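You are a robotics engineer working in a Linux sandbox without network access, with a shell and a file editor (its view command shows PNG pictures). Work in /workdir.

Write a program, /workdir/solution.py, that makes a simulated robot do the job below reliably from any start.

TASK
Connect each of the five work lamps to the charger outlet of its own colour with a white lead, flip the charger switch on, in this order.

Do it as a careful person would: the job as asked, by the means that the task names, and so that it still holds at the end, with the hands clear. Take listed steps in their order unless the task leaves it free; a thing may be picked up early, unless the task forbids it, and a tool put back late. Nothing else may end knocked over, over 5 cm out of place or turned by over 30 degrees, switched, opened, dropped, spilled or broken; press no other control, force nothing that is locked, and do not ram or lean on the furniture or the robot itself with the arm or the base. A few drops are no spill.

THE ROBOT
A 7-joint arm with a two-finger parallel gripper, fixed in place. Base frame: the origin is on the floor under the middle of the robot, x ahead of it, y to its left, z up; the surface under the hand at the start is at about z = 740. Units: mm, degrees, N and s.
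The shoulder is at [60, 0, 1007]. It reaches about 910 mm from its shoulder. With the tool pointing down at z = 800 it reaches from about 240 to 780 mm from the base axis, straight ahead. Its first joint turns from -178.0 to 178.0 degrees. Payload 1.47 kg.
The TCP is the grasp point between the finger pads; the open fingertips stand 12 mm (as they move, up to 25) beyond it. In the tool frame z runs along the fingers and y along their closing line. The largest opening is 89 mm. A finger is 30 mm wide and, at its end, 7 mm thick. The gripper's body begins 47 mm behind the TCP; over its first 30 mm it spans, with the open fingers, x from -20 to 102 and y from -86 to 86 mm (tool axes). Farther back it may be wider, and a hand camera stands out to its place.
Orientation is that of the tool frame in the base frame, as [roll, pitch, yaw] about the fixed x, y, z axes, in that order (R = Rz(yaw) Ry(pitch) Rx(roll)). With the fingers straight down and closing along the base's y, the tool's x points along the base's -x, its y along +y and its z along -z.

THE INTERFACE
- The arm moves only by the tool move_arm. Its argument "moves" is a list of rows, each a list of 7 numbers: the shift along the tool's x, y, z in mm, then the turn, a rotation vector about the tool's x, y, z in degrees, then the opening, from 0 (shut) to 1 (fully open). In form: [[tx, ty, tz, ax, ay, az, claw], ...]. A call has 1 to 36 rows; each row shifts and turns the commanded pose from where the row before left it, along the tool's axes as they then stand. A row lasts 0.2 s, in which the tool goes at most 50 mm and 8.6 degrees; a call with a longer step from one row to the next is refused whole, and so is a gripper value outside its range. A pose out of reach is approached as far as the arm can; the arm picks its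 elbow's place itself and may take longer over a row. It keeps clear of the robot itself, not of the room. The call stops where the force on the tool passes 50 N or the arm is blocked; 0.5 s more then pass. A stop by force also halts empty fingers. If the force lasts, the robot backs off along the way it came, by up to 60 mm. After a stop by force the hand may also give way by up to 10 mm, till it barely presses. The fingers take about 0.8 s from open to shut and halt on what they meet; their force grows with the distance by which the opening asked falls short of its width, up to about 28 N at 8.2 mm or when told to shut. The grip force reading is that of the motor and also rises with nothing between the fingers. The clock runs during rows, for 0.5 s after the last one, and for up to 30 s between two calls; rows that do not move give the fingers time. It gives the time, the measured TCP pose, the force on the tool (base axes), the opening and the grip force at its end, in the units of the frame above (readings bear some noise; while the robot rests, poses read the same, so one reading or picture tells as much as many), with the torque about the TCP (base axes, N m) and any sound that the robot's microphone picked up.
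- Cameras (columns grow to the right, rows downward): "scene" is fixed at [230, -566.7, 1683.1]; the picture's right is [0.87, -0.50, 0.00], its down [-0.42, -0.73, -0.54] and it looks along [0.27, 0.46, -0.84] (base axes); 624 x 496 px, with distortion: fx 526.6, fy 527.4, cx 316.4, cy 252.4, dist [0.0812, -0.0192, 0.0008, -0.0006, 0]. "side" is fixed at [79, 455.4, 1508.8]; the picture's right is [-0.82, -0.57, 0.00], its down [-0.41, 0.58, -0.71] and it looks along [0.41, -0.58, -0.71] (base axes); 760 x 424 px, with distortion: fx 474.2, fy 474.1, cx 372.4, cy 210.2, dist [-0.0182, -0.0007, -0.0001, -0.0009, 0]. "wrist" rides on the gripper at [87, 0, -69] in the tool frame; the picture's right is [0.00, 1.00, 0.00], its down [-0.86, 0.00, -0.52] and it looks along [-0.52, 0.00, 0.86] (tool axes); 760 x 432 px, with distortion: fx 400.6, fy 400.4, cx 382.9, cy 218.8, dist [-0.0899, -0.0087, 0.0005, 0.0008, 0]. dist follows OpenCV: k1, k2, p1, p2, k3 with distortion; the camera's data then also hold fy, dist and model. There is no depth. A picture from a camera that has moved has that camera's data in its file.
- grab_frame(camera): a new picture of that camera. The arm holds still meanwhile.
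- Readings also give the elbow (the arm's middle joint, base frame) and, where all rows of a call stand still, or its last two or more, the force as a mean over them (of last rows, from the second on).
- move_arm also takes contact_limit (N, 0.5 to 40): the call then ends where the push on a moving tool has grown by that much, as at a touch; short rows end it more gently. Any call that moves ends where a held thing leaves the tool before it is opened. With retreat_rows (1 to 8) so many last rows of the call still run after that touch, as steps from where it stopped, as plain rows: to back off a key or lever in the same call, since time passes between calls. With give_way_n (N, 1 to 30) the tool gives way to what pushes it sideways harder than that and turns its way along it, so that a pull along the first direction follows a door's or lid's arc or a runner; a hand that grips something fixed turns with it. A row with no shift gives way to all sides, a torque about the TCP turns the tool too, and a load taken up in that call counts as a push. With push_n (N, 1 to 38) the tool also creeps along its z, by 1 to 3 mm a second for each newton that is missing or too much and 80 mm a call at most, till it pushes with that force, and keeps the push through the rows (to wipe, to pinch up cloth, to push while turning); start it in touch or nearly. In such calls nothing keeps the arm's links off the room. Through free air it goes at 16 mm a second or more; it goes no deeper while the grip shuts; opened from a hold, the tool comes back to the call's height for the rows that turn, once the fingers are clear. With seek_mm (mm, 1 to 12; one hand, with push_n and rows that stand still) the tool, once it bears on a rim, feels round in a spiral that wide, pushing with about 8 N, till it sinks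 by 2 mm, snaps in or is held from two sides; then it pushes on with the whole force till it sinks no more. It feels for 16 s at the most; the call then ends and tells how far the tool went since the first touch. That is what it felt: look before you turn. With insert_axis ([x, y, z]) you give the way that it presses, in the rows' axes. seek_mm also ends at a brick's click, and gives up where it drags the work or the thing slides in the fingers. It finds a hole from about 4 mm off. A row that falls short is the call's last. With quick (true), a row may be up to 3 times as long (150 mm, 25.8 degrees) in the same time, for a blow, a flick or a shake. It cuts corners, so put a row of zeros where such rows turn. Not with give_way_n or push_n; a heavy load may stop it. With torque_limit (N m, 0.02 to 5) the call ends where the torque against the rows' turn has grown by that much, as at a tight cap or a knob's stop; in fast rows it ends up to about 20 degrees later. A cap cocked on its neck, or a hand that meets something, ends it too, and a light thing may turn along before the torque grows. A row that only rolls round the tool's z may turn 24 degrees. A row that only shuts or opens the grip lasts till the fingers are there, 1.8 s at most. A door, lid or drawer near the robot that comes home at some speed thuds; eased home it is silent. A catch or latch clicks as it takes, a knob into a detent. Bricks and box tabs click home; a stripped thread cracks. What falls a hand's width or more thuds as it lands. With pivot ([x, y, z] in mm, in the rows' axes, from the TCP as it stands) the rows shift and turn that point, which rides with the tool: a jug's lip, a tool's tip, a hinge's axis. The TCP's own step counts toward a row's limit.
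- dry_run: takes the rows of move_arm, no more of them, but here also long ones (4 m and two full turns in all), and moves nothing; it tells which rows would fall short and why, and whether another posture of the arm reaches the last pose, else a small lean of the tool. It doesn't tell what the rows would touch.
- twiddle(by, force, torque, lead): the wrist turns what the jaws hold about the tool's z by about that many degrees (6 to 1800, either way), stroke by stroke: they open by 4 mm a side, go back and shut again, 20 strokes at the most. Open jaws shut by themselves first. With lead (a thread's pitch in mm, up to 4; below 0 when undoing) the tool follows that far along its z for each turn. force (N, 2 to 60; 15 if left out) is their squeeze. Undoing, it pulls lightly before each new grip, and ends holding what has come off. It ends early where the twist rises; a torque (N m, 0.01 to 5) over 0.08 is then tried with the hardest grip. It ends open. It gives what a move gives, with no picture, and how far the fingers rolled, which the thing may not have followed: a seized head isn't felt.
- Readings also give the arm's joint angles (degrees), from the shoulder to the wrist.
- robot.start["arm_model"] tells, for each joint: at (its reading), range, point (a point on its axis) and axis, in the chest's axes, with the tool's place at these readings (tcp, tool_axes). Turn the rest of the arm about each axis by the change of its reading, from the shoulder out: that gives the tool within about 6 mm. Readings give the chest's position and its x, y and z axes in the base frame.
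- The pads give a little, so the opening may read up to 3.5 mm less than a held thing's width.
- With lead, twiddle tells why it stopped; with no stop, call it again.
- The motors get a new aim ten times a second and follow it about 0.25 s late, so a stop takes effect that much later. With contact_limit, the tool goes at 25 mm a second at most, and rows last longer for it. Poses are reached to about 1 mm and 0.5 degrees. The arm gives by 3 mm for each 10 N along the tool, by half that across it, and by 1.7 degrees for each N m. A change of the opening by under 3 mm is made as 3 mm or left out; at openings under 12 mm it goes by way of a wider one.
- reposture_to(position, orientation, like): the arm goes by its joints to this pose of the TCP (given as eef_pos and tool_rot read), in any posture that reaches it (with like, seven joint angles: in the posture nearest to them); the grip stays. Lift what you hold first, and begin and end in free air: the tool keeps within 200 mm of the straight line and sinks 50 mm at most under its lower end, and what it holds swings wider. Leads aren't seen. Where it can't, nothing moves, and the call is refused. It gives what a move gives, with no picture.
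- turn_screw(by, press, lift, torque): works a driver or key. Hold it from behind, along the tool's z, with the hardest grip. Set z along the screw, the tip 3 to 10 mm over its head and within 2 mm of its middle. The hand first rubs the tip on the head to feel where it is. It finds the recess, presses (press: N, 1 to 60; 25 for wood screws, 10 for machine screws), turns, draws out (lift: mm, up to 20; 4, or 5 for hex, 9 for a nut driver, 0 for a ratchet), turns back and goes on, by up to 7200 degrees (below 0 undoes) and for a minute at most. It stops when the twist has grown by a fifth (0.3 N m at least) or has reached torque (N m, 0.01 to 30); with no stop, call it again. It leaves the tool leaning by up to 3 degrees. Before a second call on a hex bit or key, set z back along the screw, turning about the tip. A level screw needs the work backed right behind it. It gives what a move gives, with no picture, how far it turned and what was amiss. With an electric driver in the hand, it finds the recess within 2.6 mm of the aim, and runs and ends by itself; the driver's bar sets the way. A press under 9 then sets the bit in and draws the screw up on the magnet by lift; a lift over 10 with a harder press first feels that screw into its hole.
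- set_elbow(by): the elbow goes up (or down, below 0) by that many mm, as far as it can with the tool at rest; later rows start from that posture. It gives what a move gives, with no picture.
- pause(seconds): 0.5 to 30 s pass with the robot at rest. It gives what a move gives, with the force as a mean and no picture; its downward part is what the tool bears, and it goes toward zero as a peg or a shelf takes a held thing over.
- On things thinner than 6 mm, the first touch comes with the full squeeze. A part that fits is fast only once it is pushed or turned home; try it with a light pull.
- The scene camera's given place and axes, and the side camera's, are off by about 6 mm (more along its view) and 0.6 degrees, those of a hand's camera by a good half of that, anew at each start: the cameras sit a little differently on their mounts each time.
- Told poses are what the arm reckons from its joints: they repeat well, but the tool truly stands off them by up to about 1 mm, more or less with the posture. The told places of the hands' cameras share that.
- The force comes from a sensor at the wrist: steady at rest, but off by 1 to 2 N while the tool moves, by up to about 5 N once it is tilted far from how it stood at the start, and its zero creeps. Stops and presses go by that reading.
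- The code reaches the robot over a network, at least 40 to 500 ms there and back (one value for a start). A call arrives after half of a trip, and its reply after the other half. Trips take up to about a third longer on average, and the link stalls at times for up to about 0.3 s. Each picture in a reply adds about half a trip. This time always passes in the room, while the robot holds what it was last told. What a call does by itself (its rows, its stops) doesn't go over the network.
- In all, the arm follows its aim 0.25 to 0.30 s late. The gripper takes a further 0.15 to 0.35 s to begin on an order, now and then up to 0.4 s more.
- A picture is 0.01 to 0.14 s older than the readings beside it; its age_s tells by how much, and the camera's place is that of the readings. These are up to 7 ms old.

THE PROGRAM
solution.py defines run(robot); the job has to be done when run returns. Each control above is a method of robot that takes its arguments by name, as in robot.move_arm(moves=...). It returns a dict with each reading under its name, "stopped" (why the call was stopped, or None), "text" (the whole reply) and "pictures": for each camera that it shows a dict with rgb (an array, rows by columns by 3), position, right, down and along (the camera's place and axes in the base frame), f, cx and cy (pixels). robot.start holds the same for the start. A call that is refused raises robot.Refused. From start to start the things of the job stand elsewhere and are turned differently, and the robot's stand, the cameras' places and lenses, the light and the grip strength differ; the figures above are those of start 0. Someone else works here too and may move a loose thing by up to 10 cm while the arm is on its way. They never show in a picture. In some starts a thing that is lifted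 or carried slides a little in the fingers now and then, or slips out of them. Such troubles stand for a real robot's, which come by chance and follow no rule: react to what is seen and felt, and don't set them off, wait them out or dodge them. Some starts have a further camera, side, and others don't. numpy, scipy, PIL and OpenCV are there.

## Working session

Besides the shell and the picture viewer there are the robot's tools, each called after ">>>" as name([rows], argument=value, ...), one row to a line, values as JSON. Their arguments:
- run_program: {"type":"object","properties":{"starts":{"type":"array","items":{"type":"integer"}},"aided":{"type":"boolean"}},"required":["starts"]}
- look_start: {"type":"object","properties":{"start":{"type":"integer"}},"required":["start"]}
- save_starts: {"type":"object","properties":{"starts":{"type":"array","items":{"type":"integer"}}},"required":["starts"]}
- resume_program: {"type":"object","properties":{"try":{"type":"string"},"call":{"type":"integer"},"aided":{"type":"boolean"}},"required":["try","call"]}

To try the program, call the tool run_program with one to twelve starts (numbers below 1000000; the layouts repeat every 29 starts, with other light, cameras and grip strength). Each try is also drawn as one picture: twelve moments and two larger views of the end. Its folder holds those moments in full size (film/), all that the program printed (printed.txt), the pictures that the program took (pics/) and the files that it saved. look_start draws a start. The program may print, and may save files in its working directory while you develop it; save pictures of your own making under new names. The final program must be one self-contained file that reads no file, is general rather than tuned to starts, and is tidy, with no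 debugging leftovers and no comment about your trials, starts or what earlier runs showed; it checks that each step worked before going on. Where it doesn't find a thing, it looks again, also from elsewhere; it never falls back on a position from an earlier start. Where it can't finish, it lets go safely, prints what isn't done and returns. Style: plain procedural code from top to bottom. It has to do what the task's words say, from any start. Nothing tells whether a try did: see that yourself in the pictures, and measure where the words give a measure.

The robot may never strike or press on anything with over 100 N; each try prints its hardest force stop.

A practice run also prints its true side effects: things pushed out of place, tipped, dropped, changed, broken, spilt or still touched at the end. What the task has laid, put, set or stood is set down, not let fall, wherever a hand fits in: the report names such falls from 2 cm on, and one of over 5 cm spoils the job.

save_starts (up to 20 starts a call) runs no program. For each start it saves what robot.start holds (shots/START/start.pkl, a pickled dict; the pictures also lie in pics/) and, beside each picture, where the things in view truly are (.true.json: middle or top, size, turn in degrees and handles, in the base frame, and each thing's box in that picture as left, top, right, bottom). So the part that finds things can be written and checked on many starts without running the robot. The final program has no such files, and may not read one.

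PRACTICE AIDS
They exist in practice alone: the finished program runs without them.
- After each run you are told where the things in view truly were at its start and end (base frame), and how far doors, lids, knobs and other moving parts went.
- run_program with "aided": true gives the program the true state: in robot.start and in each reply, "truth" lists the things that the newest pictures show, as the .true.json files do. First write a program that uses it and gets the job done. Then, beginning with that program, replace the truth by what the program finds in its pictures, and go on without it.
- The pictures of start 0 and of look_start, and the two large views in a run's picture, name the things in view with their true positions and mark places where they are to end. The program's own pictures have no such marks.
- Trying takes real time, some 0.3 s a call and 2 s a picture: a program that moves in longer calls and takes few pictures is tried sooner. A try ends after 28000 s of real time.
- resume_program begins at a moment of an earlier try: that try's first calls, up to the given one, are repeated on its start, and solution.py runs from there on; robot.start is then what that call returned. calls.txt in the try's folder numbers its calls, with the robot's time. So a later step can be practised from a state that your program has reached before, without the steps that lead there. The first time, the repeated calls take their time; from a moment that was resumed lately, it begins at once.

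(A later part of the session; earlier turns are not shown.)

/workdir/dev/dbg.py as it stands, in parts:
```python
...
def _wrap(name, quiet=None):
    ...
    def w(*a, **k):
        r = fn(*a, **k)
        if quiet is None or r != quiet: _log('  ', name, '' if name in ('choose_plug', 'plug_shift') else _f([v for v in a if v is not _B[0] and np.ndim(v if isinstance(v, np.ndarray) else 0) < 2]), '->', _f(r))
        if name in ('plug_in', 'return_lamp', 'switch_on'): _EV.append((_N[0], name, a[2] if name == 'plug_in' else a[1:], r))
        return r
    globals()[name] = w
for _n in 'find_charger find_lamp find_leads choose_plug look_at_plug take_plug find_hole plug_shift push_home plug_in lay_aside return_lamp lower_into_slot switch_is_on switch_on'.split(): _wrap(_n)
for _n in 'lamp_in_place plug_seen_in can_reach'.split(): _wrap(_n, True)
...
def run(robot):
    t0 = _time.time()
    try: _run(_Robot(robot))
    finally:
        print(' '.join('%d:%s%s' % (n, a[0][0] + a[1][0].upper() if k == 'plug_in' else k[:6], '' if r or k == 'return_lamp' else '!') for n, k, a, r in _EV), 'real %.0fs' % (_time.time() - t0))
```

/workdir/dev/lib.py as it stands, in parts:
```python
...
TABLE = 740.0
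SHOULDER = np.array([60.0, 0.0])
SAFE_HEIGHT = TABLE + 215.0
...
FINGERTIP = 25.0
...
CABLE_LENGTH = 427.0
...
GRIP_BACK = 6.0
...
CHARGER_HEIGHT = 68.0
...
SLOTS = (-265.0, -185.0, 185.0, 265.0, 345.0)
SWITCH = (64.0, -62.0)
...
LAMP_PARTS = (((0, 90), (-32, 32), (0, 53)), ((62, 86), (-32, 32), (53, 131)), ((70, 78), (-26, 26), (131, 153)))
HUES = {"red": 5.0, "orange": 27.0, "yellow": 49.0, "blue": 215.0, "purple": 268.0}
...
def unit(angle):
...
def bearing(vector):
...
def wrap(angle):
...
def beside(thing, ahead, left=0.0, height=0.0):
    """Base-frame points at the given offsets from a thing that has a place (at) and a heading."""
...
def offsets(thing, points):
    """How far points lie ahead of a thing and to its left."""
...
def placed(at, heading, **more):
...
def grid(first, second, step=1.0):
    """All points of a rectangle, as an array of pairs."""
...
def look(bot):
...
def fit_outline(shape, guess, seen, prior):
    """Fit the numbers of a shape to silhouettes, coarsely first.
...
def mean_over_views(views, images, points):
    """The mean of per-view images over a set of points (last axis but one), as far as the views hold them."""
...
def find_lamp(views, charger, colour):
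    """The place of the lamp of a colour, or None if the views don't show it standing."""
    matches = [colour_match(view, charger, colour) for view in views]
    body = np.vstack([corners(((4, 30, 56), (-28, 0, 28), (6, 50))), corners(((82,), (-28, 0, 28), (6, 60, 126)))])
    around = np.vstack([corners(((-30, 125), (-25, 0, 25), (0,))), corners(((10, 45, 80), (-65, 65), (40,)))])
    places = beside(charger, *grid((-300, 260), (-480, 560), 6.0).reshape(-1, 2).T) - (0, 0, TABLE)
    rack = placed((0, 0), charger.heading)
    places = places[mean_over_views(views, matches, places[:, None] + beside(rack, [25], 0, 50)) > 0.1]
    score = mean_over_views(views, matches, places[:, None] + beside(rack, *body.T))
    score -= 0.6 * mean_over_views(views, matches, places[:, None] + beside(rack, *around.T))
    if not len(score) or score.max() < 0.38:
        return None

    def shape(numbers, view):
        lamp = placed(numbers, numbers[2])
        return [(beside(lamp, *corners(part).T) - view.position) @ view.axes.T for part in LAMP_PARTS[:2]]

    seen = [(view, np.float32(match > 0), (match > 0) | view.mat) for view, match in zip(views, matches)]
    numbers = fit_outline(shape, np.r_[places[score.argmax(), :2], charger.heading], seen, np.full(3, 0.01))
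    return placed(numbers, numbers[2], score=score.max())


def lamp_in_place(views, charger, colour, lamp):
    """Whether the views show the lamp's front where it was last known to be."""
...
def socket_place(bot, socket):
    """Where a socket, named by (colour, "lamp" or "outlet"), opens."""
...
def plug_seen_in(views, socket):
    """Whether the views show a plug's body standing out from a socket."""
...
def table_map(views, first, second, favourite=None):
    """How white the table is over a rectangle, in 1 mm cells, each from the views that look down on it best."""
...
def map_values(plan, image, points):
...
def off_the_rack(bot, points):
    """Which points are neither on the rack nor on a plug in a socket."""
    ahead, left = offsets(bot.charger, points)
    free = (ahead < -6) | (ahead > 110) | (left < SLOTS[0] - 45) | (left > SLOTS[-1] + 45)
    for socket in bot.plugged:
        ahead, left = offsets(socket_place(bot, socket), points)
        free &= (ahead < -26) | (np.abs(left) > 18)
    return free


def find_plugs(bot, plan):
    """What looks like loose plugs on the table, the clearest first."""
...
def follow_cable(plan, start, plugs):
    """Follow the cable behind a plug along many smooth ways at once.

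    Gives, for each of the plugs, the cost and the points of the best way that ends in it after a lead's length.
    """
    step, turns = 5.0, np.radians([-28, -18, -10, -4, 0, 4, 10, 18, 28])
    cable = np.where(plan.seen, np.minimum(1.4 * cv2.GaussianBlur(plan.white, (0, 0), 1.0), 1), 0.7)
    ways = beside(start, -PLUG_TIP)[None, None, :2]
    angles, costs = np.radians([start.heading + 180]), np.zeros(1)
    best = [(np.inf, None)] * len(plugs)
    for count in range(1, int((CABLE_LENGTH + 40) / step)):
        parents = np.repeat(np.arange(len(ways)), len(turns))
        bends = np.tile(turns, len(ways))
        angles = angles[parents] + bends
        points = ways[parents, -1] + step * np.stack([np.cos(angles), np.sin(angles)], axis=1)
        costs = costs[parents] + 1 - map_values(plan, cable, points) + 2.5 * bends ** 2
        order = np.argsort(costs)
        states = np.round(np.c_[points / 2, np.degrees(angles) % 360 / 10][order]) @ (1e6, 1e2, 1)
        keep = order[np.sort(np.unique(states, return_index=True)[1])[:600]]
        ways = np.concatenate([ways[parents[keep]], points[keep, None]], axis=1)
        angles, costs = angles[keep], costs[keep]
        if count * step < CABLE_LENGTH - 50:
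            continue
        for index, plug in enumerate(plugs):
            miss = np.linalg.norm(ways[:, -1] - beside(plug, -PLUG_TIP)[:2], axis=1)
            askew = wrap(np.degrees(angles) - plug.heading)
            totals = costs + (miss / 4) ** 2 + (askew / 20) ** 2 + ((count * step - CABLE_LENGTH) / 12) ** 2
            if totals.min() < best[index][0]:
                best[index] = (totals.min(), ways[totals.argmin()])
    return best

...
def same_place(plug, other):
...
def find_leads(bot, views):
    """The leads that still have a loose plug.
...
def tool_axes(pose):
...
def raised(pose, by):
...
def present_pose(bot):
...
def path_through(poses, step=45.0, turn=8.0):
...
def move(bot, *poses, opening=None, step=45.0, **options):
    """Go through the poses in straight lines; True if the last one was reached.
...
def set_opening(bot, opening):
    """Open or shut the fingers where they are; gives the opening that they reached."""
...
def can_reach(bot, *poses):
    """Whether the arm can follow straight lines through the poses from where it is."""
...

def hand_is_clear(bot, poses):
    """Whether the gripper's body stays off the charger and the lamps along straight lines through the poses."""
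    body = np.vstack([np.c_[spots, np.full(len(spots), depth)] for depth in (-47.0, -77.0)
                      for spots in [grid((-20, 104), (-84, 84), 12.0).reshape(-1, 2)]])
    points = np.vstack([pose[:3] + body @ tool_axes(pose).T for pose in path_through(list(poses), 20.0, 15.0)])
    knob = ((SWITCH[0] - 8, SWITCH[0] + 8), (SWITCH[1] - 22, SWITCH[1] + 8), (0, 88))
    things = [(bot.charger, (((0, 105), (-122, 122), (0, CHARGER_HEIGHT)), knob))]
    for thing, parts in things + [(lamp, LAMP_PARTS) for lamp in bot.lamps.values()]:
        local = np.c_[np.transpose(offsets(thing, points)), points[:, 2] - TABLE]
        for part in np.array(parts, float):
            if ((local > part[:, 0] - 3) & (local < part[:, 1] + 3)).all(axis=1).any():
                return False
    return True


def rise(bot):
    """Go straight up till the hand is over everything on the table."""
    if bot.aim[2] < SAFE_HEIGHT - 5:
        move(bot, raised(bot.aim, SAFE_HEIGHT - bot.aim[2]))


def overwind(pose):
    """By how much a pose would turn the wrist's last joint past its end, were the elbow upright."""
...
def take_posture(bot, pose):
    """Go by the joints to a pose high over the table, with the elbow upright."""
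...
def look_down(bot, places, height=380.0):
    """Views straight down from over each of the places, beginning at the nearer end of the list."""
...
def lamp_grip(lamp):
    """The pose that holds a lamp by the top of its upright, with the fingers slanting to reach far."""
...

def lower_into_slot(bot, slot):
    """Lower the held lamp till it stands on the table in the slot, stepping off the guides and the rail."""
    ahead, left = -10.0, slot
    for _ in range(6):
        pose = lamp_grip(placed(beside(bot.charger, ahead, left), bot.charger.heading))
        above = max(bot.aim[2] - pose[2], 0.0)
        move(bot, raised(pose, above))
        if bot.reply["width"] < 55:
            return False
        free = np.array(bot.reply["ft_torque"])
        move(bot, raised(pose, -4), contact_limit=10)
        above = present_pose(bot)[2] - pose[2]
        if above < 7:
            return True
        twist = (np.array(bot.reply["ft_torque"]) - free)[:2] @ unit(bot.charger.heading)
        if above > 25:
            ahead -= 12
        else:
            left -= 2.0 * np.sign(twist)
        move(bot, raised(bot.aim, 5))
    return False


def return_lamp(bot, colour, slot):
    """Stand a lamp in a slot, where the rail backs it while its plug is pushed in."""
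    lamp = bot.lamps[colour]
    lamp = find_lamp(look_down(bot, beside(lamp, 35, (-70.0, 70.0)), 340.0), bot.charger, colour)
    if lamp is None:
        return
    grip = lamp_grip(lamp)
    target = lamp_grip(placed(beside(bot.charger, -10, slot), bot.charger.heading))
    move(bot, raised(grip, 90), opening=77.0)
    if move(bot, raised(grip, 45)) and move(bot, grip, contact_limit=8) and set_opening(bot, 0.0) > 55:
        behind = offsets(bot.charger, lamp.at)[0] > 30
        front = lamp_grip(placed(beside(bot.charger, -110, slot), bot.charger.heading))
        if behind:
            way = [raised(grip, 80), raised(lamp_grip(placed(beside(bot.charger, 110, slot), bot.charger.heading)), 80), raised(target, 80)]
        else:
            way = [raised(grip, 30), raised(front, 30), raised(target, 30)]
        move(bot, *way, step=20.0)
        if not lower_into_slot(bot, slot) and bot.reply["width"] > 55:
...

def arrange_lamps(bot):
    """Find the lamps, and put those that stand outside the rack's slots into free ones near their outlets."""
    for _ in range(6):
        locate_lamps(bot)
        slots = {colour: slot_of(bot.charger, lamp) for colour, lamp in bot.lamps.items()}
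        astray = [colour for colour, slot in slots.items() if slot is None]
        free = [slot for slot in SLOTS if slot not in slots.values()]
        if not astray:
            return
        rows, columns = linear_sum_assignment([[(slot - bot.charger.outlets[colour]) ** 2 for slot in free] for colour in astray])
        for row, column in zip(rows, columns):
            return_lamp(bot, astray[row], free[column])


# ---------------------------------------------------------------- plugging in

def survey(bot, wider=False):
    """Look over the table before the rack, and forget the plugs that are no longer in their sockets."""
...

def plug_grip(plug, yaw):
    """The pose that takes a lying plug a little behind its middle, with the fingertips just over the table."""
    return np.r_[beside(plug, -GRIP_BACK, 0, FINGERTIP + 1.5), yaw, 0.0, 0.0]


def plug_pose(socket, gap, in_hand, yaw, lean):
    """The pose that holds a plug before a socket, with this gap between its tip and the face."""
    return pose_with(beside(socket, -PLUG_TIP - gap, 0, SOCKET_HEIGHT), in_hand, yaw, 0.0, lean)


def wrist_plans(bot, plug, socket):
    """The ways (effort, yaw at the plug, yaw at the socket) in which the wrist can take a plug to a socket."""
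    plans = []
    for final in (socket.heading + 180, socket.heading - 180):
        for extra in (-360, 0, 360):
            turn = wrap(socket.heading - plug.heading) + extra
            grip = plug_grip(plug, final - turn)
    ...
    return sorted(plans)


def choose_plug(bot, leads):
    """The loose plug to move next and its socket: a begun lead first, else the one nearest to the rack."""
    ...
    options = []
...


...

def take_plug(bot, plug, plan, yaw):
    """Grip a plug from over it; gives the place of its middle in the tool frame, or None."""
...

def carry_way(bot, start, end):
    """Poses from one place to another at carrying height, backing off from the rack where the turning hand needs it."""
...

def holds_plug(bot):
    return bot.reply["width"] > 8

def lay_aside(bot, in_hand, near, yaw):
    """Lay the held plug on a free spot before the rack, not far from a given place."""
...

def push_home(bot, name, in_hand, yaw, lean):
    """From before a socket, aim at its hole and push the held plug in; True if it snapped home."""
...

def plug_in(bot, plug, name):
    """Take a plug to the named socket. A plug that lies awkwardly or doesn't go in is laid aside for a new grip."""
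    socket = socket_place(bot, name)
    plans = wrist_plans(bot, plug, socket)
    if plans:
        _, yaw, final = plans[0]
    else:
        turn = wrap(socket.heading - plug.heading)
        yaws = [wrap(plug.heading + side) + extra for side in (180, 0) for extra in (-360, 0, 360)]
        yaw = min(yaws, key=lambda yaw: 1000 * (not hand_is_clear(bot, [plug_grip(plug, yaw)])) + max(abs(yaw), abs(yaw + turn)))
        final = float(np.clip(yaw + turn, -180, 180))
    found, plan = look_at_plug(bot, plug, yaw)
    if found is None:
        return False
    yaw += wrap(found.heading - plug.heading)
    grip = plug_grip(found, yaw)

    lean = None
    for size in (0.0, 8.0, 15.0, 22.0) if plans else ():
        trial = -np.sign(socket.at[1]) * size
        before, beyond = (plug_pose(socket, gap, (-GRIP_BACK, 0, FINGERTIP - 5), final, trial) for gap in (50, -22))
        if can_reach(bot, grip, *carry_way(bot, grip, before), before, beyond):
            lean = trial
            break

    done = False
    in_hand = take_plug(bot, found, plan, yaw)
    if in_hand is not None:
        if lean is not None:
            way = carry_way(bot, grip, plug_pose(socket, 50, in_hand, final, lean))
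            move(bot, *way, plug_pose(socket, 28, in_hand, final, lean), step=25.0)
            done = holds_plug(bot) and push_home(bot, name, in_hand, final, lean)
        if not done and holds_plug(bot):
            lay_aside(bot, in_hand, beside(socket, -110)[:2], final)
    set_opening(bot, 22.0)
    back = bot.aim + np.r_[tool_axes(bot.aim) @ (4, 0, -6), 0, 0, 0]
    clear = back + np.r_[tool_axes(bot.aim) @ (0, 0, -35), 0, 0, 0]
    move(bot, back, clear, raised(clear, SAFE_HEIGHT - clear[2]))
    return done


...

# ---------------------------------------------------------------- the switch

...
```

>>> run_program(starts=[6,11,19,23,26])

```text
start 6: the program ran to its end; ended at 65 s after 32 calls; force stops 0; side effects: none; picture: runs/012_start6/film.png
truly, at the start (base frame, mm): charging lead middle [445.0, 106.0, 742.0]; charging plug middle [425.0, -21.0, 746.0], turned -104.0 degrees; charging plug middle [469.0, -21.0, 746.0], turned -76.0 degrees; charging lead middle [615.0, 131.0, 742.0]; charging plug middle [604.0, 9.0, 746.0], turned -55.0 degrees; charging plug middle [647.0, 3.0, 746.0], turned 92.0 degrees; charging lead middle [541.0, -225.0, 744.0]; charging plug middle [490.0, -114.0, 746.0], turned -152.0 degrees; charging plug middle [529.0, -94.0, 746.0], turned -148.0 degrees; charging lead middle [444.0, -452.0, 742.0]; charging plug middle [402.0, -330.0, 746.0], turned -66.0 degrees; charging plug middle [446.0, -323.0, 746.0], turned -98.0 degrees; charging lead middle [537.0, -335.0, 742.0]; charging plug middle [600.0, -223.0, 746.0], turned 48.0 degrees; charging plug middle [634.0, -250.0, 746.0], turned -146.0 degrees; charger switch middle [739.0, -226.0, 818.0], slid to 0.0 (shut 0.0, open 14.0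)
truly, at the end (base frame, mm): charging lead middle [445.0, 106.0, 742.0]; charging plug middle [425.0, -21.0, 746.0], turned -104.0 degrees; charging plug middle [469.0, -21.0, 746.0], turned -76.0 degrees; charging lead middle [615.0, 131.0, 742.0]; charging plug middle [604.0, 9.0, 746.0], turned -55.0 degrees; charging plug middle [647.0, 3.0, 746.0], turned 92.0 degrees; charging lead middle [541.0, -225.0, 744.0]; charging plug middle [490.0, -114.0, 746.0], turned -152.0 degrees; charging plug middle [529.0, -94.0, 746.0], turned -148.0 degrees; charging lead middle [444.0, -452.0, 742.0]; charging plug middle [402.0, -330.0, 746.0], turned -66.0 degrees; charging plug middle [446.0, -323.0, 746.0], turned -98.0 degrees; charging lead middle [537.0, -335.0, 742.0]; charging plug middle [600.0, -223.0, 746.0], turned 48.0 degrees; charging plug middle [634.0, -250.0, 746.0], turned -146.0 degrees; charger switch middle [739.0, -226.0, 818.0], slid to 0.0 (shut 0.0, open 14.0)
truly, parts that move: charger switch slides from 0 (shut) to 14 (open) mm: 0 at the start, 0 to 0 on the way, 0 at the end
{'red': (1, 186), 'orange': (1, -264), 'yellow': (1, 344), 'blue': (-9, 265), 'purple': (1, -185)}
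Not done: these lamps aren't connected, so the charger stays off: red, orange, yellow, blue, purple
25:return real 182s

start 11: the program ran to its end; ended at 130 s after 73 calls; force stops 0; side effects: none; picture: runs/012_start11/film.png
truly, at the start (base frame, mm): charging lead middle [419.0, 299.0, 742.0]; charging plug middle [476.0, 183.0, 746.0], turned -69.0 degrees; charging plug middle [511.0, 209.0, 746.0], turned -41.0 degrees; charging lead middle [624.0, 331.0, 742.0]; charging plug middle [627.0, 216.0, 746.0], turned 16.0 degrees; charging plug middle [670.0, 207.0, 746.0], turned 173.0 degrees; charging lead middle [584.0, -106.0, 742.0]; charging plug middle [519.0, -4.0, 746.0], turned -130.0 degrees; charging plug middle [554.0, 23.0, 746.0], turned 109.0 degrees; charging lead middle [438.0, -377.0, 742.0]; charging plug middle [410.0, -251.0, 746.0], turned -79.0 degrees; charging plug middle [454.0, -249.0, 746.0], turned -98.0 degrees; charging lead middle [602.0, -395.0, 742.0]; charging plug middle [593.0, -266.0, 746.0], turned -87.0 degrees; charging plug middle [637.0, -271.0, 746.0], turned -106.0 degrees; charger switch middle [739.0, -126.0, 818.0], slid to 0.0 (shut 0.0, open 14.0)
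truly, at the end (base frame, mm): charging lead middle [419.0, 299.0, 742.0]; charging plug middle [476.0, 183.0, 746.0], turned -69.0 degrees; charging plug middle [511.0, 209.0, 746.0], turned -41.0 degrees; charging lead middle [629.0, 328.0, 742.0]; charging plug middle [635.0, 213.0, 746.0], turned 51.0 degrees; charging plug middle [666.0, 205.0, 746.0], turned 14.0 degrees; charging lead middle [584.0, -106.0, 742.0]; charging plug middle [519.0, -4.0, 746.0], turned -130.0 degrees; charging plug middle [554.0, 23.0, 746.0], turned 109.0 degrees; charging lead middle [438.0, -377.0, 742.0]; charging plug middle [410.0, -251.0, 746.0], turned -79.0 degrees; charging plug middle [454.0, -249.0, 746.0], turned -98.0 degrees; charging lead middle [602.0, -395.0, 742.0]; charging plug middle [593.0, -266.0, 746.0], turned -87.0 degrees; charging plug middle [637.0, -271.0, 746.0], turned -106.0 degrees; charger switch middle [739.0, -126.0, 818.0], slid to 0.0 (shut 0.0, open 14.0)
truly, parts that move: charger switch slides from 0 (shut) to 14 (open) mm: 0 at the start, 0 to 0 on the way, 0 at the end
{'red': (1, 185), 'orange': (1, -264), 'yellow': (0, 344), 'blue': (-5, 266), 'purple': (2, -185)}
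Not done: these lamps aren't connected, so the charger stays off: red, orange, yellow, blue, purple
43:return 66:return real 375s

start 19: the program ran to its end; ended at 94 s after 46 calls; force stops 0; side effects: none; picture: runs/012_start19/film.png
truly, at the start (base frame, mm): charging lead middle [414.0, 114.0, 742.0]; charging plug middle [416.0, -15.0, 746.0], turned -94.0 degrees; charging plug middle [460.0, -7.0, 746.0], turned -66.0 degrees; charging lead middle [629.0, 203.0, 742.0]; charging plug middle [588.0, 89.0, 746.0], turned -30.0 degrees; charging plug middle [628.0, 71.0, 746.0], turned 78.0 degrees; charging lead middle [535.0, -221.0, 742.0]; charging plug middle [543.0, -130.0, 746.0], turned -177.0 degrees; charging plug middle [583.0, -111.0, 746.0], turned -160.0 degrees; charging lead middle [470.0, -440.0, 742.0]; charging plug middle [462.0, -312.0, 746.0], turned -76.0 degrees; charging plug middle [506.0, -317.0, 746.0], turned 84.0 degrees; charging lead middle [661.0, -453.0, 742.0]; charging plug middle [591.0, -345.0, 746.0], turned -58.0 degrees; charging plug middle [631.0, -327.0, 746.0], turned -77.0 degrees; charger switch middle [739.0, -176.0, 818.0], slid to 0.0 (shut 0.0, open 14.0)
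truly, at the end (base frame, mm): charging lead middle [414.0, 114.0, 742.0]; charging plug middle [416.0, -15.0, 746.0], turned -94.0 degrees; charging plug middle [460.0, -7.0, 746.0], turned -66.0 degrees; charging lead middle [629.0, 203.0, 742.0]; charging plug middle [588.0, 89.0, 746.0], turned -30.0 degrees; charging plug middle [628.0, 71.0, 746.0], turned 78.0 degrees; charging lead middle [535.0, -221.0, 742.0]; charging plug middle [543.0, -130.0, 746.0], turned -177.0 degrees; charging plug middle [583.0, -111.0, 746.0], turned -160.0 degrees; charging lead middle [470.0, -440.0, 742.0]; charging plug middle [462.0, -312.0, 746.0], turned -76.0 degrees; charging plug middle [506.0, -317.0, 746.0], turned 84.0 degrees; charging lead middle [661.0, -453.0, 742.0]; charging plug middle [591.0, -345.0, 746.0], turned -58.0 degrees; charging plug middle [631.0, -327.0, 746.0], turned -77.0 degrees; charger switch middle [739.0, -176.0, 818.0], slid to 0.0 (shut 0.0, open 14.0)
truly, parts that move: charger switch slides from 0 (shut) to 14 (open) mm: 0 at the start, 0 to 0 on the way, 0 at the end
{'red': (-10, 185), 'orange': (0, -264), 'yellow': (2, 343), 'blue': (-9, 265), 'purple': (1, -184)}
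Not done: these lamps aren't connected, so the charger stays off: red, orange, yellow, blue, purple
25:return 39:return real 261s

start 23: the program ran to its end; ended at 66 s after 32 calls; force stops 0; side effects: none; picture: runs/012_start23/film.png
truly, at the start (base frame, mm): charging lead middle [375.0, 126.0, 742.0]; charging plug middle [400.0, 0.0, 746.0], turned -84.0 degrees; charging plug middle [441.0, 16.0, 746.0], turned -56.0 degrees; charging lead middle [651.0, 319.0, 742.0]; charging plug middle [641.0, 191.0, 746.0], turned -99.0 degrees; charging plug middle [685.0, 195.0, 746.0], turned -72.0 degrees; charging lead middle [656.0, -45.0, 742.0]; charging plug middle [559.0, 40.0, 746.0], turned 128.0 degrees; charging plug middle [594.0, 68.0, 746.0], turned -55.0 degrees; charging lead middle [427.0, -246.0, 742.0]; charging plug middle [436.0, -118.0, 746.0], turned -95.0 degrees; charging plug middle [479.0, -128.0, 746.0], turned -114.0 degrees; charging lead middle [557.0, -402.0, 742.0]; charging plug middle [607.0, -284.0, 746.0], turned -114.0 degrees; charging plug middle [644.0, -307.0, 746.0], turned -132.0 degrees; charger switch middle [789.0, -126.0, 818.0], slid to 0.0 (shut 0.0, open 14.0)
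truly, at the end (base frame, mm): charging lead middle [375.0, 126.0, 742.0]; charging plug middle [400.0, 0.0, 746.0], turned -84.0 degrees; charging plug middle [441.0, 16.0, 746.0], turned -56.0 degrees; charging lead middle [651.0, 319.0, 742.0]; charging plug middle [641.0, 191.0, 746.0], turned -99.0 degrees; charging plug middle [685.0, 195.0, 746.0], turned -72.0 degrees; charging lead middle [655.0, -44.0, 742.0]; charging plug middle [558.0, 42.0, 746.0], turned 143.0 degrees; charging plug middle [594.0, 68.0, 746.0], turned -56.0 degrees; charging lead middle [427.0, -246.0, 742.0]; charging plug middle [436.0, -118.0, 746.0], turned -95.0 degrees; charging plug middle [479.0, -128.0, 746.0], turned -114.0 degrees; charging lead middle [557.0, -402.0, 742.0]; charging plug middle [607.0, -284.0, 746.0], turned -114.0 degrees; charging plug middle [644.0, -307.0, 746.0], turned -132.0 degrees; charger switch middle [789.0, -126.0, 818.0], slid to 0.0 (shut 0.0, open 14.0)
truly, parts that move: charger switch slides from 0 (shut) to 14 (open) mm: 0 at the start, 0 to 0 on the way, 0 at the end
{'red': (1, 186), 'orange': (1, -264), 'yellow': (1, 345), 'blue': (0, 265), 'purple': (-9, -185)}
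Not done: these lamps aren't connected, so the charger stays off: red, orange, yellow, blue, purple
25:return real 179s

start 26: the program ran to its end; ended at 60 s after 35 calls; force stops 0; side effects: none; picture: runs/012_start26/film.png
truly, at the start (base frame, mm): charging lead middle [472.0, 195.0, 742.0]; charging plug middle [419.0, 77.0, 746.0], turned -119.0 degrees; charging plug middle [462.0, 66.0, 746.0], turned -91.0 degrees; charging lead middle [616.0, 140.0, 742.0]; charging plug middle [577.0, 17.0, 746.0], turned -113.0 degrees; charging plug middle [621.0, 11.0, 746.0], turned -85.0 degrees; charging lead middle [500.0, -213.0, 742.0]; charging plug middle [453.0, -93.0, 746.0], turned -47.0 degrees; charging plug middle [497.0, -85.0, 746.0], turned -105.0 degrees; charging lead middle [428.0, -419.0, 742.0]; charging plug middle [402.0, -293.0, 746.0], turned -80.0 degrees; charging plug middle [446.0, -292.0, 746.0], turned -98.0 degrees; charging lead middle [575.0, -403.0, 742.0]; charging plug middle [507.0, -294.0, 747.0], turned -157.0 degrees; charging plug middle [549.0, -277.0, 746.0], turned -69.0 degrees; charger switch middle [739.0, -176.0, 818.0], slid to 0.0 (shut 0.0, open 14.0)
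truly, at the end (base frame, mm): charging lead middle [472.0, 195.0, 742.0]; charging plug middle [419.0, 77.0, 746.0], turned -119.0 degrees; charging plug middle [462.0, 66.0, 746.0], turned -91.0 degrees; charging lead middle [616.0, 140.0, 742.0]; charging plug middle [577.0, 17.0, 746.0], turned -113.0 degrees; charging plug middle [621.0, 11.0, 746.0], turned -85.0 degrees; charging lead middle [500.0, -213.0, 742.0]; charging plug middle [453.0, -93.0, 746.0], turned -47.0 degrees; charging plug middle [497.0, -85.0, 746.0], turned -105.0 degrees; charging lead middle [428.0, -419.0, 742.0]; charging plug middle [402.0, -293.0, 746.0], turned -80.0 degrees; charging plug middle [446.0, -292.0, 746.0], turned -98.0 degrees; charging lead middle [575.0, -403.0, 742.0]; charging plug middle [507.0, -294.0, 747.0], turned -157.0 degrees; charging plug middle [549.0, -277.0, 746.0], turned -69.0 degrees; charger switch middle [739.0, -176.0, 818.0], slid to 0.0 (shut 0.0, open 14.0)
truly, parts that move: charger switch slides from 0 (shut) to 14 (open) mm: 0 at the start, 0 to 0 on the way, 0 at the end
{'red': (-9, 184), 'orange': (1, -264), 'yellow': (0, 345), 'blue': (0, 265), 'purple': (1, -185)}
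Not done: these lamps aren't connected, so the charger stays off: red, orange, yellow, blue, purple
28:return real 171s
```

```bash
cd /workdir/runs; awk '$1>=14 && $1<=66' 012_start11/log.txt | grep -v "pic$" | sed 's/find_lamp.*> \([a-z]*\)\]/L \1/; s/ j3.* e [0-9]*//; s/{.contact_limit.: /{/; s/mean force.*//' | cut -c1-150 | awk '$1<=43 || $1>49'; for s in 6 19 23 26; do grep -c "contact_limit': 10" 012_start$s/log.txt; done
```

```text
15 move 5  t29 [835.3 195.6 974.8  -0.2  31.1   0. ] F [-0.4, 0.1, 0.1] T [-0.02, 0.0, 0.01] w 88.8 
16    L blue -> <814.1 143.0 h-22.6 s0.71>
17 move 4  t31 [872.2 117.7 963.2 -22.6  35.1   0. ] F [-0.4, 0.1, 0.2] T [-0.03, 0.01, 0.01] w 76.8 
18 move 3  t32 [871.9 118.1 918.4 -22.7  35.1  -0.1] F [-0.1, -0.1, 0.6] T [0.01, 0.07, 0.02] w 76.8 
19 move 3 {8} t35 [872.5 118.6 872.8 -22.7  35.1  -0.1] F [-0.2, -0.2, 0.3] T [0.02, 0.03, 0.04] w 76.8 
20 move 2  t38 [872.6 119.  873.3 -22.5  35.1   0. ] F [-0.5, -0.1, 0.3] T [0.0, -0.01, 0.02] w 64.0 
21 move 17  t42 [728.2 198.6 954.6   0.   35.1   0. ] F [-0.4, 0.2, -4.8] T [-0.04, -0.04, 0.0] w 64.0 
22 move 2  t44 [728.3 199.2 953.9   0.   35.1   0. ] F [-0.3, 0.3, -4.9] T [-0.05, -0.03, -0.01] w 64.0 
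23 move 3 {10} t48 [728.  199.7 884.7   0.1  35.    0.1] F [-0.5, 0.6, -3.6] T [0.0, 0.07, 0.0] w 64.0 stopped in row 2: limit
24 move 2  t49 [728.2 198.8 889.8   0.   35.1   0. ] F [-0.1, -0.2, -4.8] T [0.01, -0.02, 0.02] w 64.0 
25 move 2  t50 [728.1 196.  889.8  -0.   35.1   0. ] F [-0.5, 0.4, -5.0] T [-0.05, -0.09, -0.02] w 64.0 
26 move 2 {10} t52 [728.4 196.4 887.1  -0.1  35.3  -0.3] F [0.6, 0.2, -2.7] T [-0.16, -0.2, -0.01] w 64.0 stopped in row 1: limit
27 move 2  t53 [728.5 195.9 891.4  -0.1  35.1  -0.2] F [-0.7, 0.1, -4.7] T [-0.02, -0.07, 0.01] w 64.0 
28 move 2  t54 [728.1 197.8 891.4   0.4  35.    0.2] F [-0.2, 0.1, -4.8] T [-0.01, -0.04, 0.01] w 64.0 
29 move 2 {10} t56 [727.9 198.8 887.3   0.4  35.2  -0.2] F [-0.2, 0.4, -3.1] T [-0.16, -0.23, -0.03] w 64.0 stopped in row 1: limit
30 move 2  t57 [728.2 198.2 892.2   0.4  34.5   0.2] F [-0.4, 0.2, -5.1] T [-0.03, -0.08, 0.0] w 64.0 
31 move 2  t58 [727.7 199.5 890.3  -0.1  34.6   0.2] F [-0.3, 0.2, -4.8] T [-0.03, -0.04, 0.01] w 64.0 
32 move 2 {10} t60 [728.3 199.2 883.4  -0.1  34.5   0.5] F [0.2, 0.2, -3.8] T [0.02, -0.07, -0.01] w 64.0 stopped in row 1: limit
33 move 2  t61 [728.3 199.3 888.3  -0.1  34.5   0.4] F [-0.5, 0.3, -4.9] T [-0.06, -0.08, -0.01] w 64.0 
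34 move 2  t62 [727.6 199.  888.8  -0.2  34.8  -0.1] F [-0.3, 0.1, -5.0] T [-0.02, -0.05, 0.01] w 64.0 
35 move 2 {10} t64 [728.4 199.  887.4  -0.3  34.9  -0.2] F [-0.7, 0.3, -2.8] T [0.0, -0.07, 0.03] w 64.0 stopped in row 1: limit
36 move 2  t65 [728.3 199.  891.8   0.2  34.9  -0.1] F [-0.5, 0.3, -5.3] T [-0.04, -0.12, -0.01] w 64.0 
37 move 2  t66 [728.  197.3 891.5   0.2  34.9  -0.1] F [-0.5, 0.3, -4.9] T [-0.05, -0.08, -0.01] w 64.0 
38 move 2 {10} t68 [727.8 197.  887.2   0.2  35.   -0.1] F [-0.4, -0.1, -2.0] T [-0.2, -0.09, -0.04] w 64.0 stopped in row 1: limit
39 move 2  t69 [728.3 197.  891.6   0.2  34.8  -0.1] F [-0.6, 0.1, -5.1] T [-0.02, -0.11, 0.0] w 64.0 
39    lower_into_slot [265.0] -> False
40 move 7  t71 [627.4 198.5 903.3   0.2  35.1   0. ] F [-0.4, 0.0, -4.7] T [0.0, -0.05, 0.01] w 64.0 
41 move 2 {10} t73 [628.3 198.3 885.4   0.3  35.1   0.1] F [-0.4, 0.3, -2.2] T [0.03, -0.01, 0.0] w 64.0 stopped in row 1: limit
42 move 2  t74 [628.  198.2 885.6   0.3  35.1   0.2] F [-0.4, 0.3, 0.5] T [-0.05, 0.02, -0.01] w 75.6 
43 move 3  t76 [627.9 198.  954.5   0.3  35.    0.1] F [-0.3, 0.0, 0.2] T [-0.02, 0.01, 0.0] w 75.6 
43    return_lamp [blue 265.0] -> None
50    L red -> <675.3 118.6 h0.7 s0.68>
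50    L orange -> <676.0 -330.3 h0.7 s0.77>
50    L yellow -> <674.9 277.7 h0.9 s0.84>
50    L blue -> <548.1 197.8 h-1.3 s0.73>
50    L purple -> <677.0 -250.9 h0.1 s0.64>
51 repo 0  t93 [543.3 127.7 976.   -0.1  31.   -0.1] F [-0.5, -0.4, 0.3] T [0.05, -0.02, 0.04] w 88.8 
53 move 5  t96 [547.2 266.6 975.4  -0.1  31.   -0.1] F [-0.3, 0.0, 0.6] T [0.0, 0.03, 0.02] w 88.8 
54    L blue -> <549.2 184.9 h10.5 s0.66>
55 move 4  t100 [612.  196.8 963.2  10.4  35.    0.2] F [-0.5, 0.5, 0.3] T [-0.08, 0.0, -0.03] w 76.8 
56 move 3  t101 [612.2 195.8 918.5  10.4  35.    0.2] F [-0.7, 0.4, 0.4] T [-0.06, -0.03, -0.03] w 76.8 
57 move 3 {8} t104 [611.2 197.3 873.7  10.4  35.    0.2] F [-0.7, 0.1, 0.5] T [-0.02, -0.01, 0.0] w 76.8 
58 move 2  t106 [611.1 196.8 873.7  10.4  35.    0.2] F [-0.6, 0.0, 0.5] T [-0.04, 0.01, -0.01] w 64.8 
59 move 10  t110 [728.5 199.  903.5   0.3  34.8  -0.1] F [-1.9, -0.2, -5.5] T [-0.03, 0.08, 0.06] w 64.4 
60 move 2  t111 [728.5 198.7 904.1   0.2  35.   -0.1] F [-2.0, -0.2, -3.8] T [-0.04, 0.1, 0.04] w 64.4 
61 move 2 {10} t114 [730.1 198.1 882.1   0.2  35.2   0.2] F [-0.4, 0.2, -4.1] T [-0.04, 0.02, 0.0] w 64.0 stopped in row 2: limit
62 move 2  t115 [730.7 198.4 887.3   0.2  35.3   0.2] F [-0.3, 0.3, -5.0] T [-0.03, -0.05, 0.0] w 64.0 
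63 move 2  t116 [728.4 200.5 887.9   0.2  34.9   0. ] F [-0.2, 0.2, -5.0] T [-0.03, -0.03, -0.01] w 64.0 
64 move 2 {10} t118 [729.7 200.3 880.1   0.1  34.8  -0.1] F [-0.1, -0.1, -4.7] T [-0.03, -0.05, 0.02] w 64.0 stopped in row 2: limit
64    lower_into_slot [265.0] -> True
65 move 2  t119 [730.1 200.7 880.6   0.2  34.9  -0. ] F [-0.2, 0.1, 0.3] T [0.0, 0.04, 0.01] w 75.6 
66 move 3  t120 [730.2 200.5 955.8   0.2  34.9  -0.1] F [-0.4, 0.2, 0.4] T [-0.03, 0.02, 0.01] w 75.6 
66    return_lamp [blue 265.0] -> None
1
2
1
2
```

View /workdir/runs/012_start11/film.png

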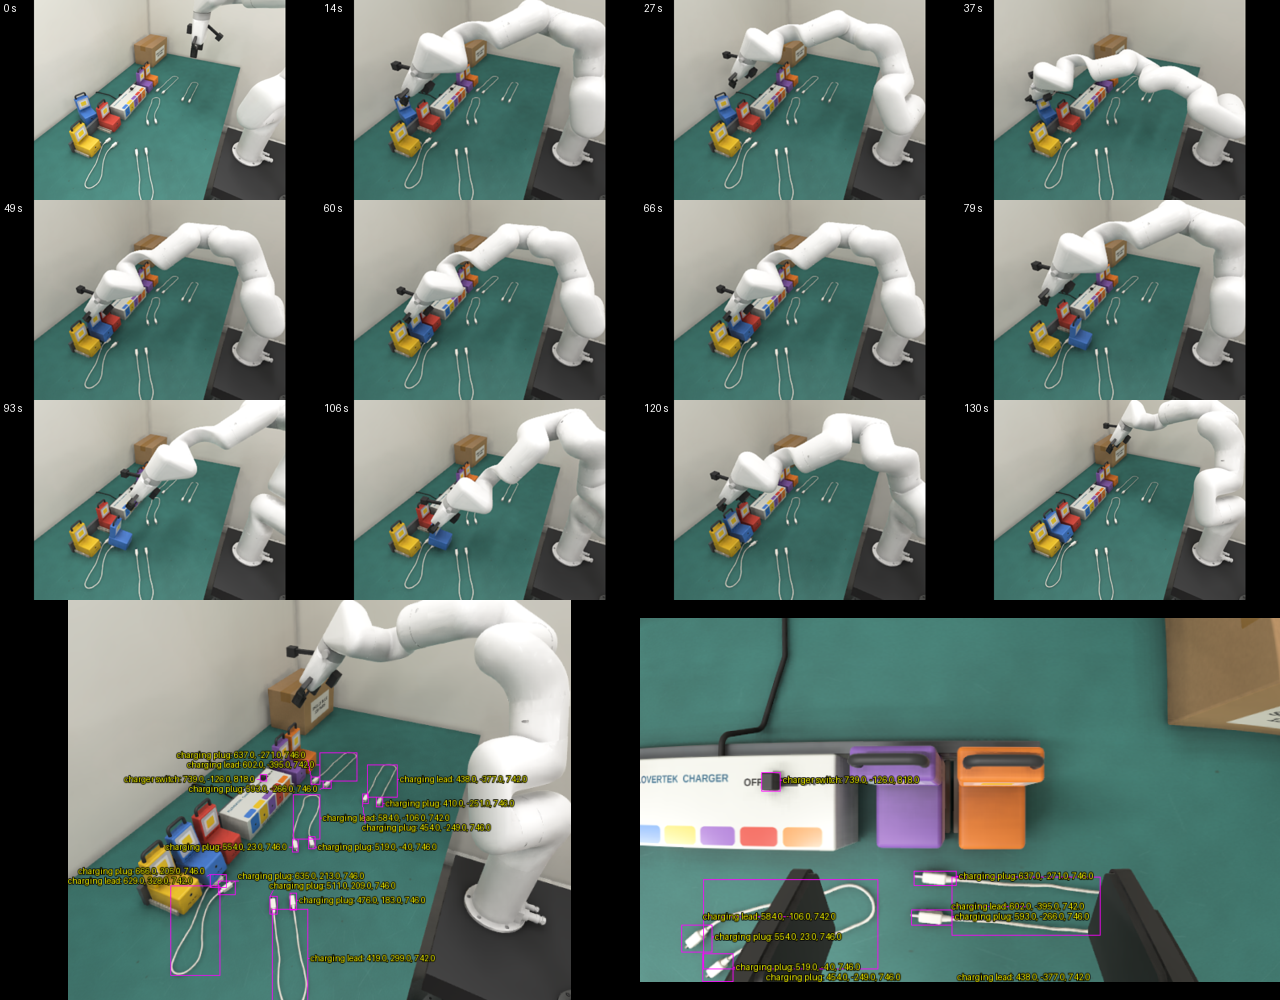

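```bash
cd /workdir/dev
python3 - <<'E'
s=open('p5_motion.py').read()
i=s.index('def hand_is_clear');j=s.index('def rise')
s=s[:i]+'''def hand_is_clear(bot, poses):
    """Whether the nearly shut hand stays off the charger and the lamps along straight lines through the poses."""
    layers = [(grid((-15, 15), (-18, 18), 6.0), 20), (grid((-15, 15), (-24, 24), 6.0), 0),
              (grid((-20, 104), (-60, 60), 12.0), -47), (grid((-40, 104), (-60, 60), 12.0), -77)]
    hand = np.vstack([np.insert(spots.reshape(-1, 2), 2, depth, axis=1) for spots, depth in layers])
    points = np.vstack([pose[:3] + hand @ tool_axes(pose).T for pose in path_through(list(poses), 20.0, 15.0)])
    knob = ((SWITCH[0] - 8, SWITCH[0] + 8), (SWITCH[1] - 22, SWITCH[1] + 8), (0, 88))
    things = [(bot.charger, (((0, 105), (-122, 122), (0, CHARGER_HEIGHT)), knob))]
    for thing, parts in things + [(lamp, LAMP_PARTS) for lamp in bot.lamps.values()]:
        local = np.c_[np.transpose(offsets(thing, points)), points[:, 2] - TABLE]
        for part in np.array(parts, float):
            if ((local > part[:, 0] - 2) & (local < part[:, 1] + 2)).all(axis=1).any():
                return False
    return True


'''+s[j:]
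open('p5_motion.py','w').write(s)

s=open('p3_rack.py').read()
s=s.replace('''    rack = placed((0, 0), charger.heading)
    places = places[mean_over_views(views, matches, places[:, None] + beside(rack, [25], 0, 50)) > 0.1]
    score = mean_over_views(views, matches, places[:, None] + beside(rack, *body.T))
    score -= 0.6 * mean_over_views(views, matches, places[:, None] + beside(rack, *around.T))
    if not len(score) or score.max() < 0.38:
        return None
''','''    places = places[mean_over_views(views, matches, places[:, None] + (25, 0, TABLE + 50)) > 0.1]
    best, guess = 0.38, None
    for turn in (0.0, -20.0, 20.0, -40.0, 40.0) if len(places) else ():
        lamp = placed((0, 0), charger.heading + turn)
        score = mean_over_views(views, matches, places[:, None] + beside(lamp, *body.T)) - 0.002 * abs(turn)
        score -= 0.6 * mean_over_views(views, matches, places[:, None] + beside(lamp, *around.T))
        if score.max() > best:
            best, guess = score.max(), np.r_[places[score.argmax(), :2], lamp.heading]
    if guess is None:
        return None
''').replace("fit_outline(shape, np.r_[places[score.argmax(), :2], charger.heading], seen, np.full(3, 0.01))\n    return placed(numbers, numbers[2], score=score.max())","fit_outline(shape, guess, seen, np.full(3, 0.01))\n    return placed(numbers, numbers[2], score=best)")
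open('p3_rack.py','w').write(s)

s=open('p4_leads.py').read()
s=s.replace('''    Gives, for each of the plugs, the cost and the points of the best way that ends in it after a lead's length.
''','''    Gives, for each of the plugs, the cost and the points of the best way that ends in it after a lead's length.
    The likeliest first stretch of the cable is noted in the plug it starts from.
''').replace('''        if count * step < CABLE_LENGTH - 50:
''','''        if count * step <= 200:
            start.cable = ways[0]
        if count * step < CABLE_LENGTH - 50:
''')
open('p4_leads.py','w').write(s)

s=open('p6_job.py').read()
A=s[:s.index('def lower_into_slot')]
sw=s[s.index('# ---------------------------------------------------------------- the switch'):]
def fn(name,src=s):
    i=src.index('def %s('%name);j=src.index('\n\n\n',i);return src[i:j+3]
head='''# ---------------------------------------------------------------- handling plugs

def survey(bot, wider=False):
    """Views of the table before the rack."""
    places = list(beside(bot.charger, -150.0, (-330.0, -110.0, 110.0, 330.0)))
    if wider:
        places += list(beside(bot.charger, -290.0, (420.0, 210.0, 0.0, -210.0, -420.0)))
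    return look_down(bot, places)


'''+fn('plug_grip')+fn('plug_pose')+'''def hover(bot, grip):
    """Go over a grip, near enough for a close look."""
    take_posture(bot, raised(grip, SAFE_HEIGHT - grip[2]))
    return move(bot, raised(grip, 65), opening=30.0)


def look_at_plug(bot, plug, yaw):
    """Go over a plug and look at it closely; gives the plug and the map round it, or None if it has gone."""
    if not hover(bot, plug_grip(plug, yaw)):
        return None, None
    plan = table_map([look(bot)], *np.transpose([plug.at - 70, plug.at + 70]))
    return next((found for found in find_plugs(bot, plan) if same_place(found, plug)), None), plan


'''+fn('take_plug')+fn('holds_plug')+'''def let_go(bot):
    """Open the fingers a little and draw them off, up to the safe height."""
    set_opening(bot, 22.0)
    axes = tool_axes(bot.aim)
    back, clear = (bot.aim + np.r_[axes @ (3, 0, depth), 0, 0, 0] for depth in (-6, -40))
    move(bot, back, clear, raised(clear, SAFE_HEIGHT - clear[2]))


'''+fn('carry_way')+fn('lay_aside')+'''def draw_out(bot, plug):
    """Draw a plug that the fingers can't get at away from the rack by its cable."""
    clutter = ndimage.uniform_filter(bot.plan.white, 36)
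    for behind, point, before in zip(plug.cable[6:], plug.cable[5:], plug.cable[4:]):
        yaw = bearing(behind - before)
        grips = [np.r_[point, TABLE + FINGERTIP + 0.7, wrap(yaw + side), 0, 0] for side in (0, 180)]
        grip = next((grip for grip in grips if not overwind(grip) and hand_is_clear(bot, [grip])), None)
        if grip is not None and map_values(bot.plan, clutter, point[None])[0] < 0.2 and np.linalg.norm(point - SHOULDER) < 700:
            break
    else:
        return
    if hover(bot, grip):
        move(bot, raised(grip, 16), opening=23.0)
        move(bot, grip, contact_limit=6)
        set_opening(bot, 0.0)
        away = 0.7 * (point - plug.at) / np.linalg.norm(point - plug.at) - unit(bot.charger.heading)
        end = grip + np.r_[70 * away, 0, 0, 0, 0]
        if move(bot, raised(grip, 15)) and move(bot, raised(end, 15), contact_limit=5):
            move(bot, raised(end, 3), contact_limit=4)
    let_go(bot)


def shift_plug(bot, plug):
    """Bring a plug that lies awkwardly to a free spot, turned towards the rack."""
    turn = wrap(bot.charger.heading - plug.heading)
    yaws = [wrap(plug.heading + side) + extra for side in (180, 0) for extra in (-360, 0, 360)]
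    yaws = [yaw for yaw in yaws if overwind(plug_grip(plug, yaw)) < 15 and hand_is_clear(bot, [plug_grip(plug, yaw)])]
    in_hand = None
    if yaws and np.linalg.norm(plug.at - SHOULDER) < 715:
        yaw = min(yaws, key=lambda yaw: max(abs(yaw + turn), 180) + abs(wrap(yaw - plug.heading - 180)))
        found, plan = look_at_plug(bot, plug, yaw)
        if found is not None:
            in_hand = take_plug(bot, found, plan, yaw + wrap(found.heading - plug.heading))
            if in_hand is not None:
                lay_aside(bot, in_hand, plug.at, float(np.clip(yaw + turn, -180, 180)))
            let_go(bot)
    if in_hand is None:
        draw_out(bot, plug)


'''
lamps='''def lower_into_slot(bot, slot):
    """Lower the held lamp till it stands on the table in the slot, stepping off the guides and the rail."""
    ahead, left = -4.0, slot
    for _ in range(7):
        pose = lamp_grip(placed(beside(bot.charger, ahead, left), bot.charger.heading))
        move(bot, np.r_[pose[:2], bot.aim[2], pose[3:]])
        if bot.reply["width"] < 55:
            return False
        free = np.array(bot.reply["ft_torque"])
        move(bot, raised(pose, -4), contact_limit=10)
        above = present_pose(bot)[2] - pose[2]
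        if above < 5:
            return True
        if above > 25:
            ahead -= 9
        else:
            left -= 2.0 * np.sign((bot.reply["ft_torque"] - free)[:2] @ unit(bot.charger.heading))
        move(bot, raised(bot.aim, 5))
    return False


def return_lamp(bot, colour, slot):
    """Stand a lamp in a slot, where the rail backs it while its plug is pushed in."""
    lamp = find_lamp(look_down(bot, beside(bot.lamps[colour], 35, (-70.0, 70.0)), 340.0), bot.charger, colour)
    if lamp is None:
        return
    grip = lamp_grip(lamp)
    ahead, height = (112, 70) if offsets(bot.charger, lamp.at)[0] > 20 else (-130, 46)
    way = [grip] + [lamp_grip(placed(beside(bot.charger, depth, slot), bot.charger.heading)) for depth in (ahead, -4)]
    way = [raised(pose, height) for pose in way]
    move(bot, raised(grip, 90), opening=77.0)
    if move(bot, raised(grip, 45)) and move(bot, grip, contact_limit=8) and set_opening(bot, 0.0) > 55:
        if move(bot, *way, step=20.0) and not lower_into_slot(bot, slot) and bot.reply["width"] > 55:
            move(bot, *way[::-1], step=20.0)
        if bot.aim[2] > grip[2] + 8 and bot.reply["width"] > 55:
            move(bot, raised(bot.aim, grip[2] - 4 - bot.aim[2]), contact_limit=10)
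    set_opening(bot, 76.0)
    rise(bot)


def clear_slot(bot, slot):
    """Move away the plugs that lie where a lamp is to stand, or too close before that place."""
    for _ in range(3):
        find_leads(bot, look_down(bot, beside(bot.charger, -60.0, (slot - 100, slot + 100))))
        places = [offsets(bot.charger, plug.at) for plug in bot.plugs]
        near = [plug for plug, (ahead, left) in zip(bot.plugs, places) if ahead > -24 and abs(left - slot) < 55 and plug.score > 0.6]
        if not near:
            return
        shift_plug(bot, near[0])


'''+fn('arrange_lamps').replace("            return_lamp(bot, astray","            clear_slot(bot, free[column])\n            return_lamp(bot, astray")
plug='''# ---------------------------------------------------------------- plugging in

'''+fn('wrist_plans')+fn('choose_plug')+fn('push_home')+'''def plug_in(bot, plug, name):
    """Take a plug to the named socket. One that doesn't go in is laid down for a new grip."""
    socket = socket_place(bot, name)
    plans = wrist_plans(bot, plug, socket)
    if not plans or bot.failures[-3:] == [name] * 3 and len(bot.failures) % 2:
        shift_plug(bot, plug)
        return False
    _, yaw, final = plans[0]
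    found, plan = look_at_plug(bot, plug, yaw)
    if found is None:
        return False
    yaw += wrap(found.heading - plug.heading)
    grip = plug_grip(found, yaw)
    for lean in -np.sign(socket.at[1]) * np.array([0.0, 8.0, 15.0, 22.0]):
        before, beyond = (plug_pose(socket, gap, (-GRIP_BACK, 0, FINGERTIP - 5), final, lean) for gap in (50, -24))
        if can_reach(bot, grip, *carry_way(bot, grip, before), before, beyond):
            break
    else:
        shift_plug(bot, plug)
        return False

    done = False
    in_hand = take_plug(bot, found, plan, yaw)
    if in_hand is not None:
        before, near = (plug_pose(socket, gap, in_hand, final, lean) for gap in (50, 28))
        move(bot, *carry_way(bot, grip, before), near, step=25.0)
        done = holds_plug(bot) and push_home(bot, name, in_hand, final, lean)
        if not done and holds_plug(bot):
            lay_aside(bot, in_hand, beside(socket, -110)[:2], final)
    let_go(bot)
    return done


def connect_lamps(bot):
    """Move plug after plug, looking anew before each, till every lamp is joined to its outlet."""
    blind = 0
    while len(bot.failures) < 25 and blind < 4:
        views = survey(bot, wider=blind > 0)
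        if not all(lamp_in_place(views, bot.charger, colour, lamp) for colour, lamp in bot.lamps.items()):
            arrange_lamps(bot)
            views = survey(bot, wider=blind > 0)
        bot.plugged = [socket for socket in bot.plugged if plug_seen_in(views, socket_place(bot, socket))]
        if len(bot.plugged) == 2 * len(HUES):
            return
        plug, socket = choose_plug(bot, find_leads(bot, views))
        blind = blind + 1 if plug is None else 0
        if plug is not None:
            (bot.plugged if plug_in(bot, plug, socket) else bot.failures).append(socket)


'''
open('p6_job.py','w').write(head+A+lamps+plug+sw)
s=open('p4_leads.py').read()
s=s.replace('''    """Which points are neither on the rack nor on a plug in a socket."""
    ahead, left = offsets(bot.charger, points)
    free = (ahead < -6) | (ahead > 110) | (left < SLOTS[0] - 45) | (left > SLOTS[-1] + 45)
''','''    """Which points are neither on the rack nor on a plug in a socket."""
    ahead, left = offsets(bot.charger, points)
    free = (ahead < np.where(np.abs(left) < 150, -5, 6)) | (ahead > 110) | (left < SLOTS[0] - 45) | (left > SLOTS[-1] + 45)
''')
open('p4_leads.py','w').write(s)
s=open('dbg.py').read()
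s=s.replace("lay_aside return_lamp","lay_aside shift_plug draw_out return_lamp").replace("if name in ('plug_in', 'return_lamp', 'switch_on')","if name in ('plug_in', 'return_lamp', 'switch_on', 'shift_plug', 'draw_out')").replace("'' if r or k == 'return_lamp' else '!'","'' if r or r is None else '!'")
open('dbg.py','w').write(s)
E
bash build.sh dbg.py; python3 -m pyflakes lib.py 2>/dev/null; python3 o8.py | cut -c1-120 | sed -n '6,10p'
```

```text
6 [ 674.78 -164.13]  r 1 185 s0.76 | o 0 -264 s0.79 | y 2 345 s0.71 | b 127 154 s0.89 | p 1 -185 s0.87 | 1.2 5.5s 8113 [
13 [ 674.9  -162.75]  r 1 185 s0.71 | o -0 -263 s0.76 | y 1 344 s0.48 | b 1 264 s0.64 | p 1 -184 s0.87 | 1.1 5.2s 7916 [
18 [ 675.43 -115.52]  r -0 185 s0.73 | o 1 -264 s0.73 | y -0 344 s0.52 | b -0 265 s0.80 | p 1 -184 s0.78 | 1.0 5.1s 1172
19 [ 674.78 -113.39]  r -106 106 s0.65 | o 1 -264 s0.74 | y 0 343 s0.67 | b 122 187 s0.90 | p 1 -184 s0.83 | 1.0 5.0s 11
23 [724.65 -64.8 ]  r -0 185 s0.82 | o 1 -265 s0.82 | y -1 345 s0.65 | b -0 267 s0.60 | p -111 -93 s0.74 | 1.1 5.1s 7588
```

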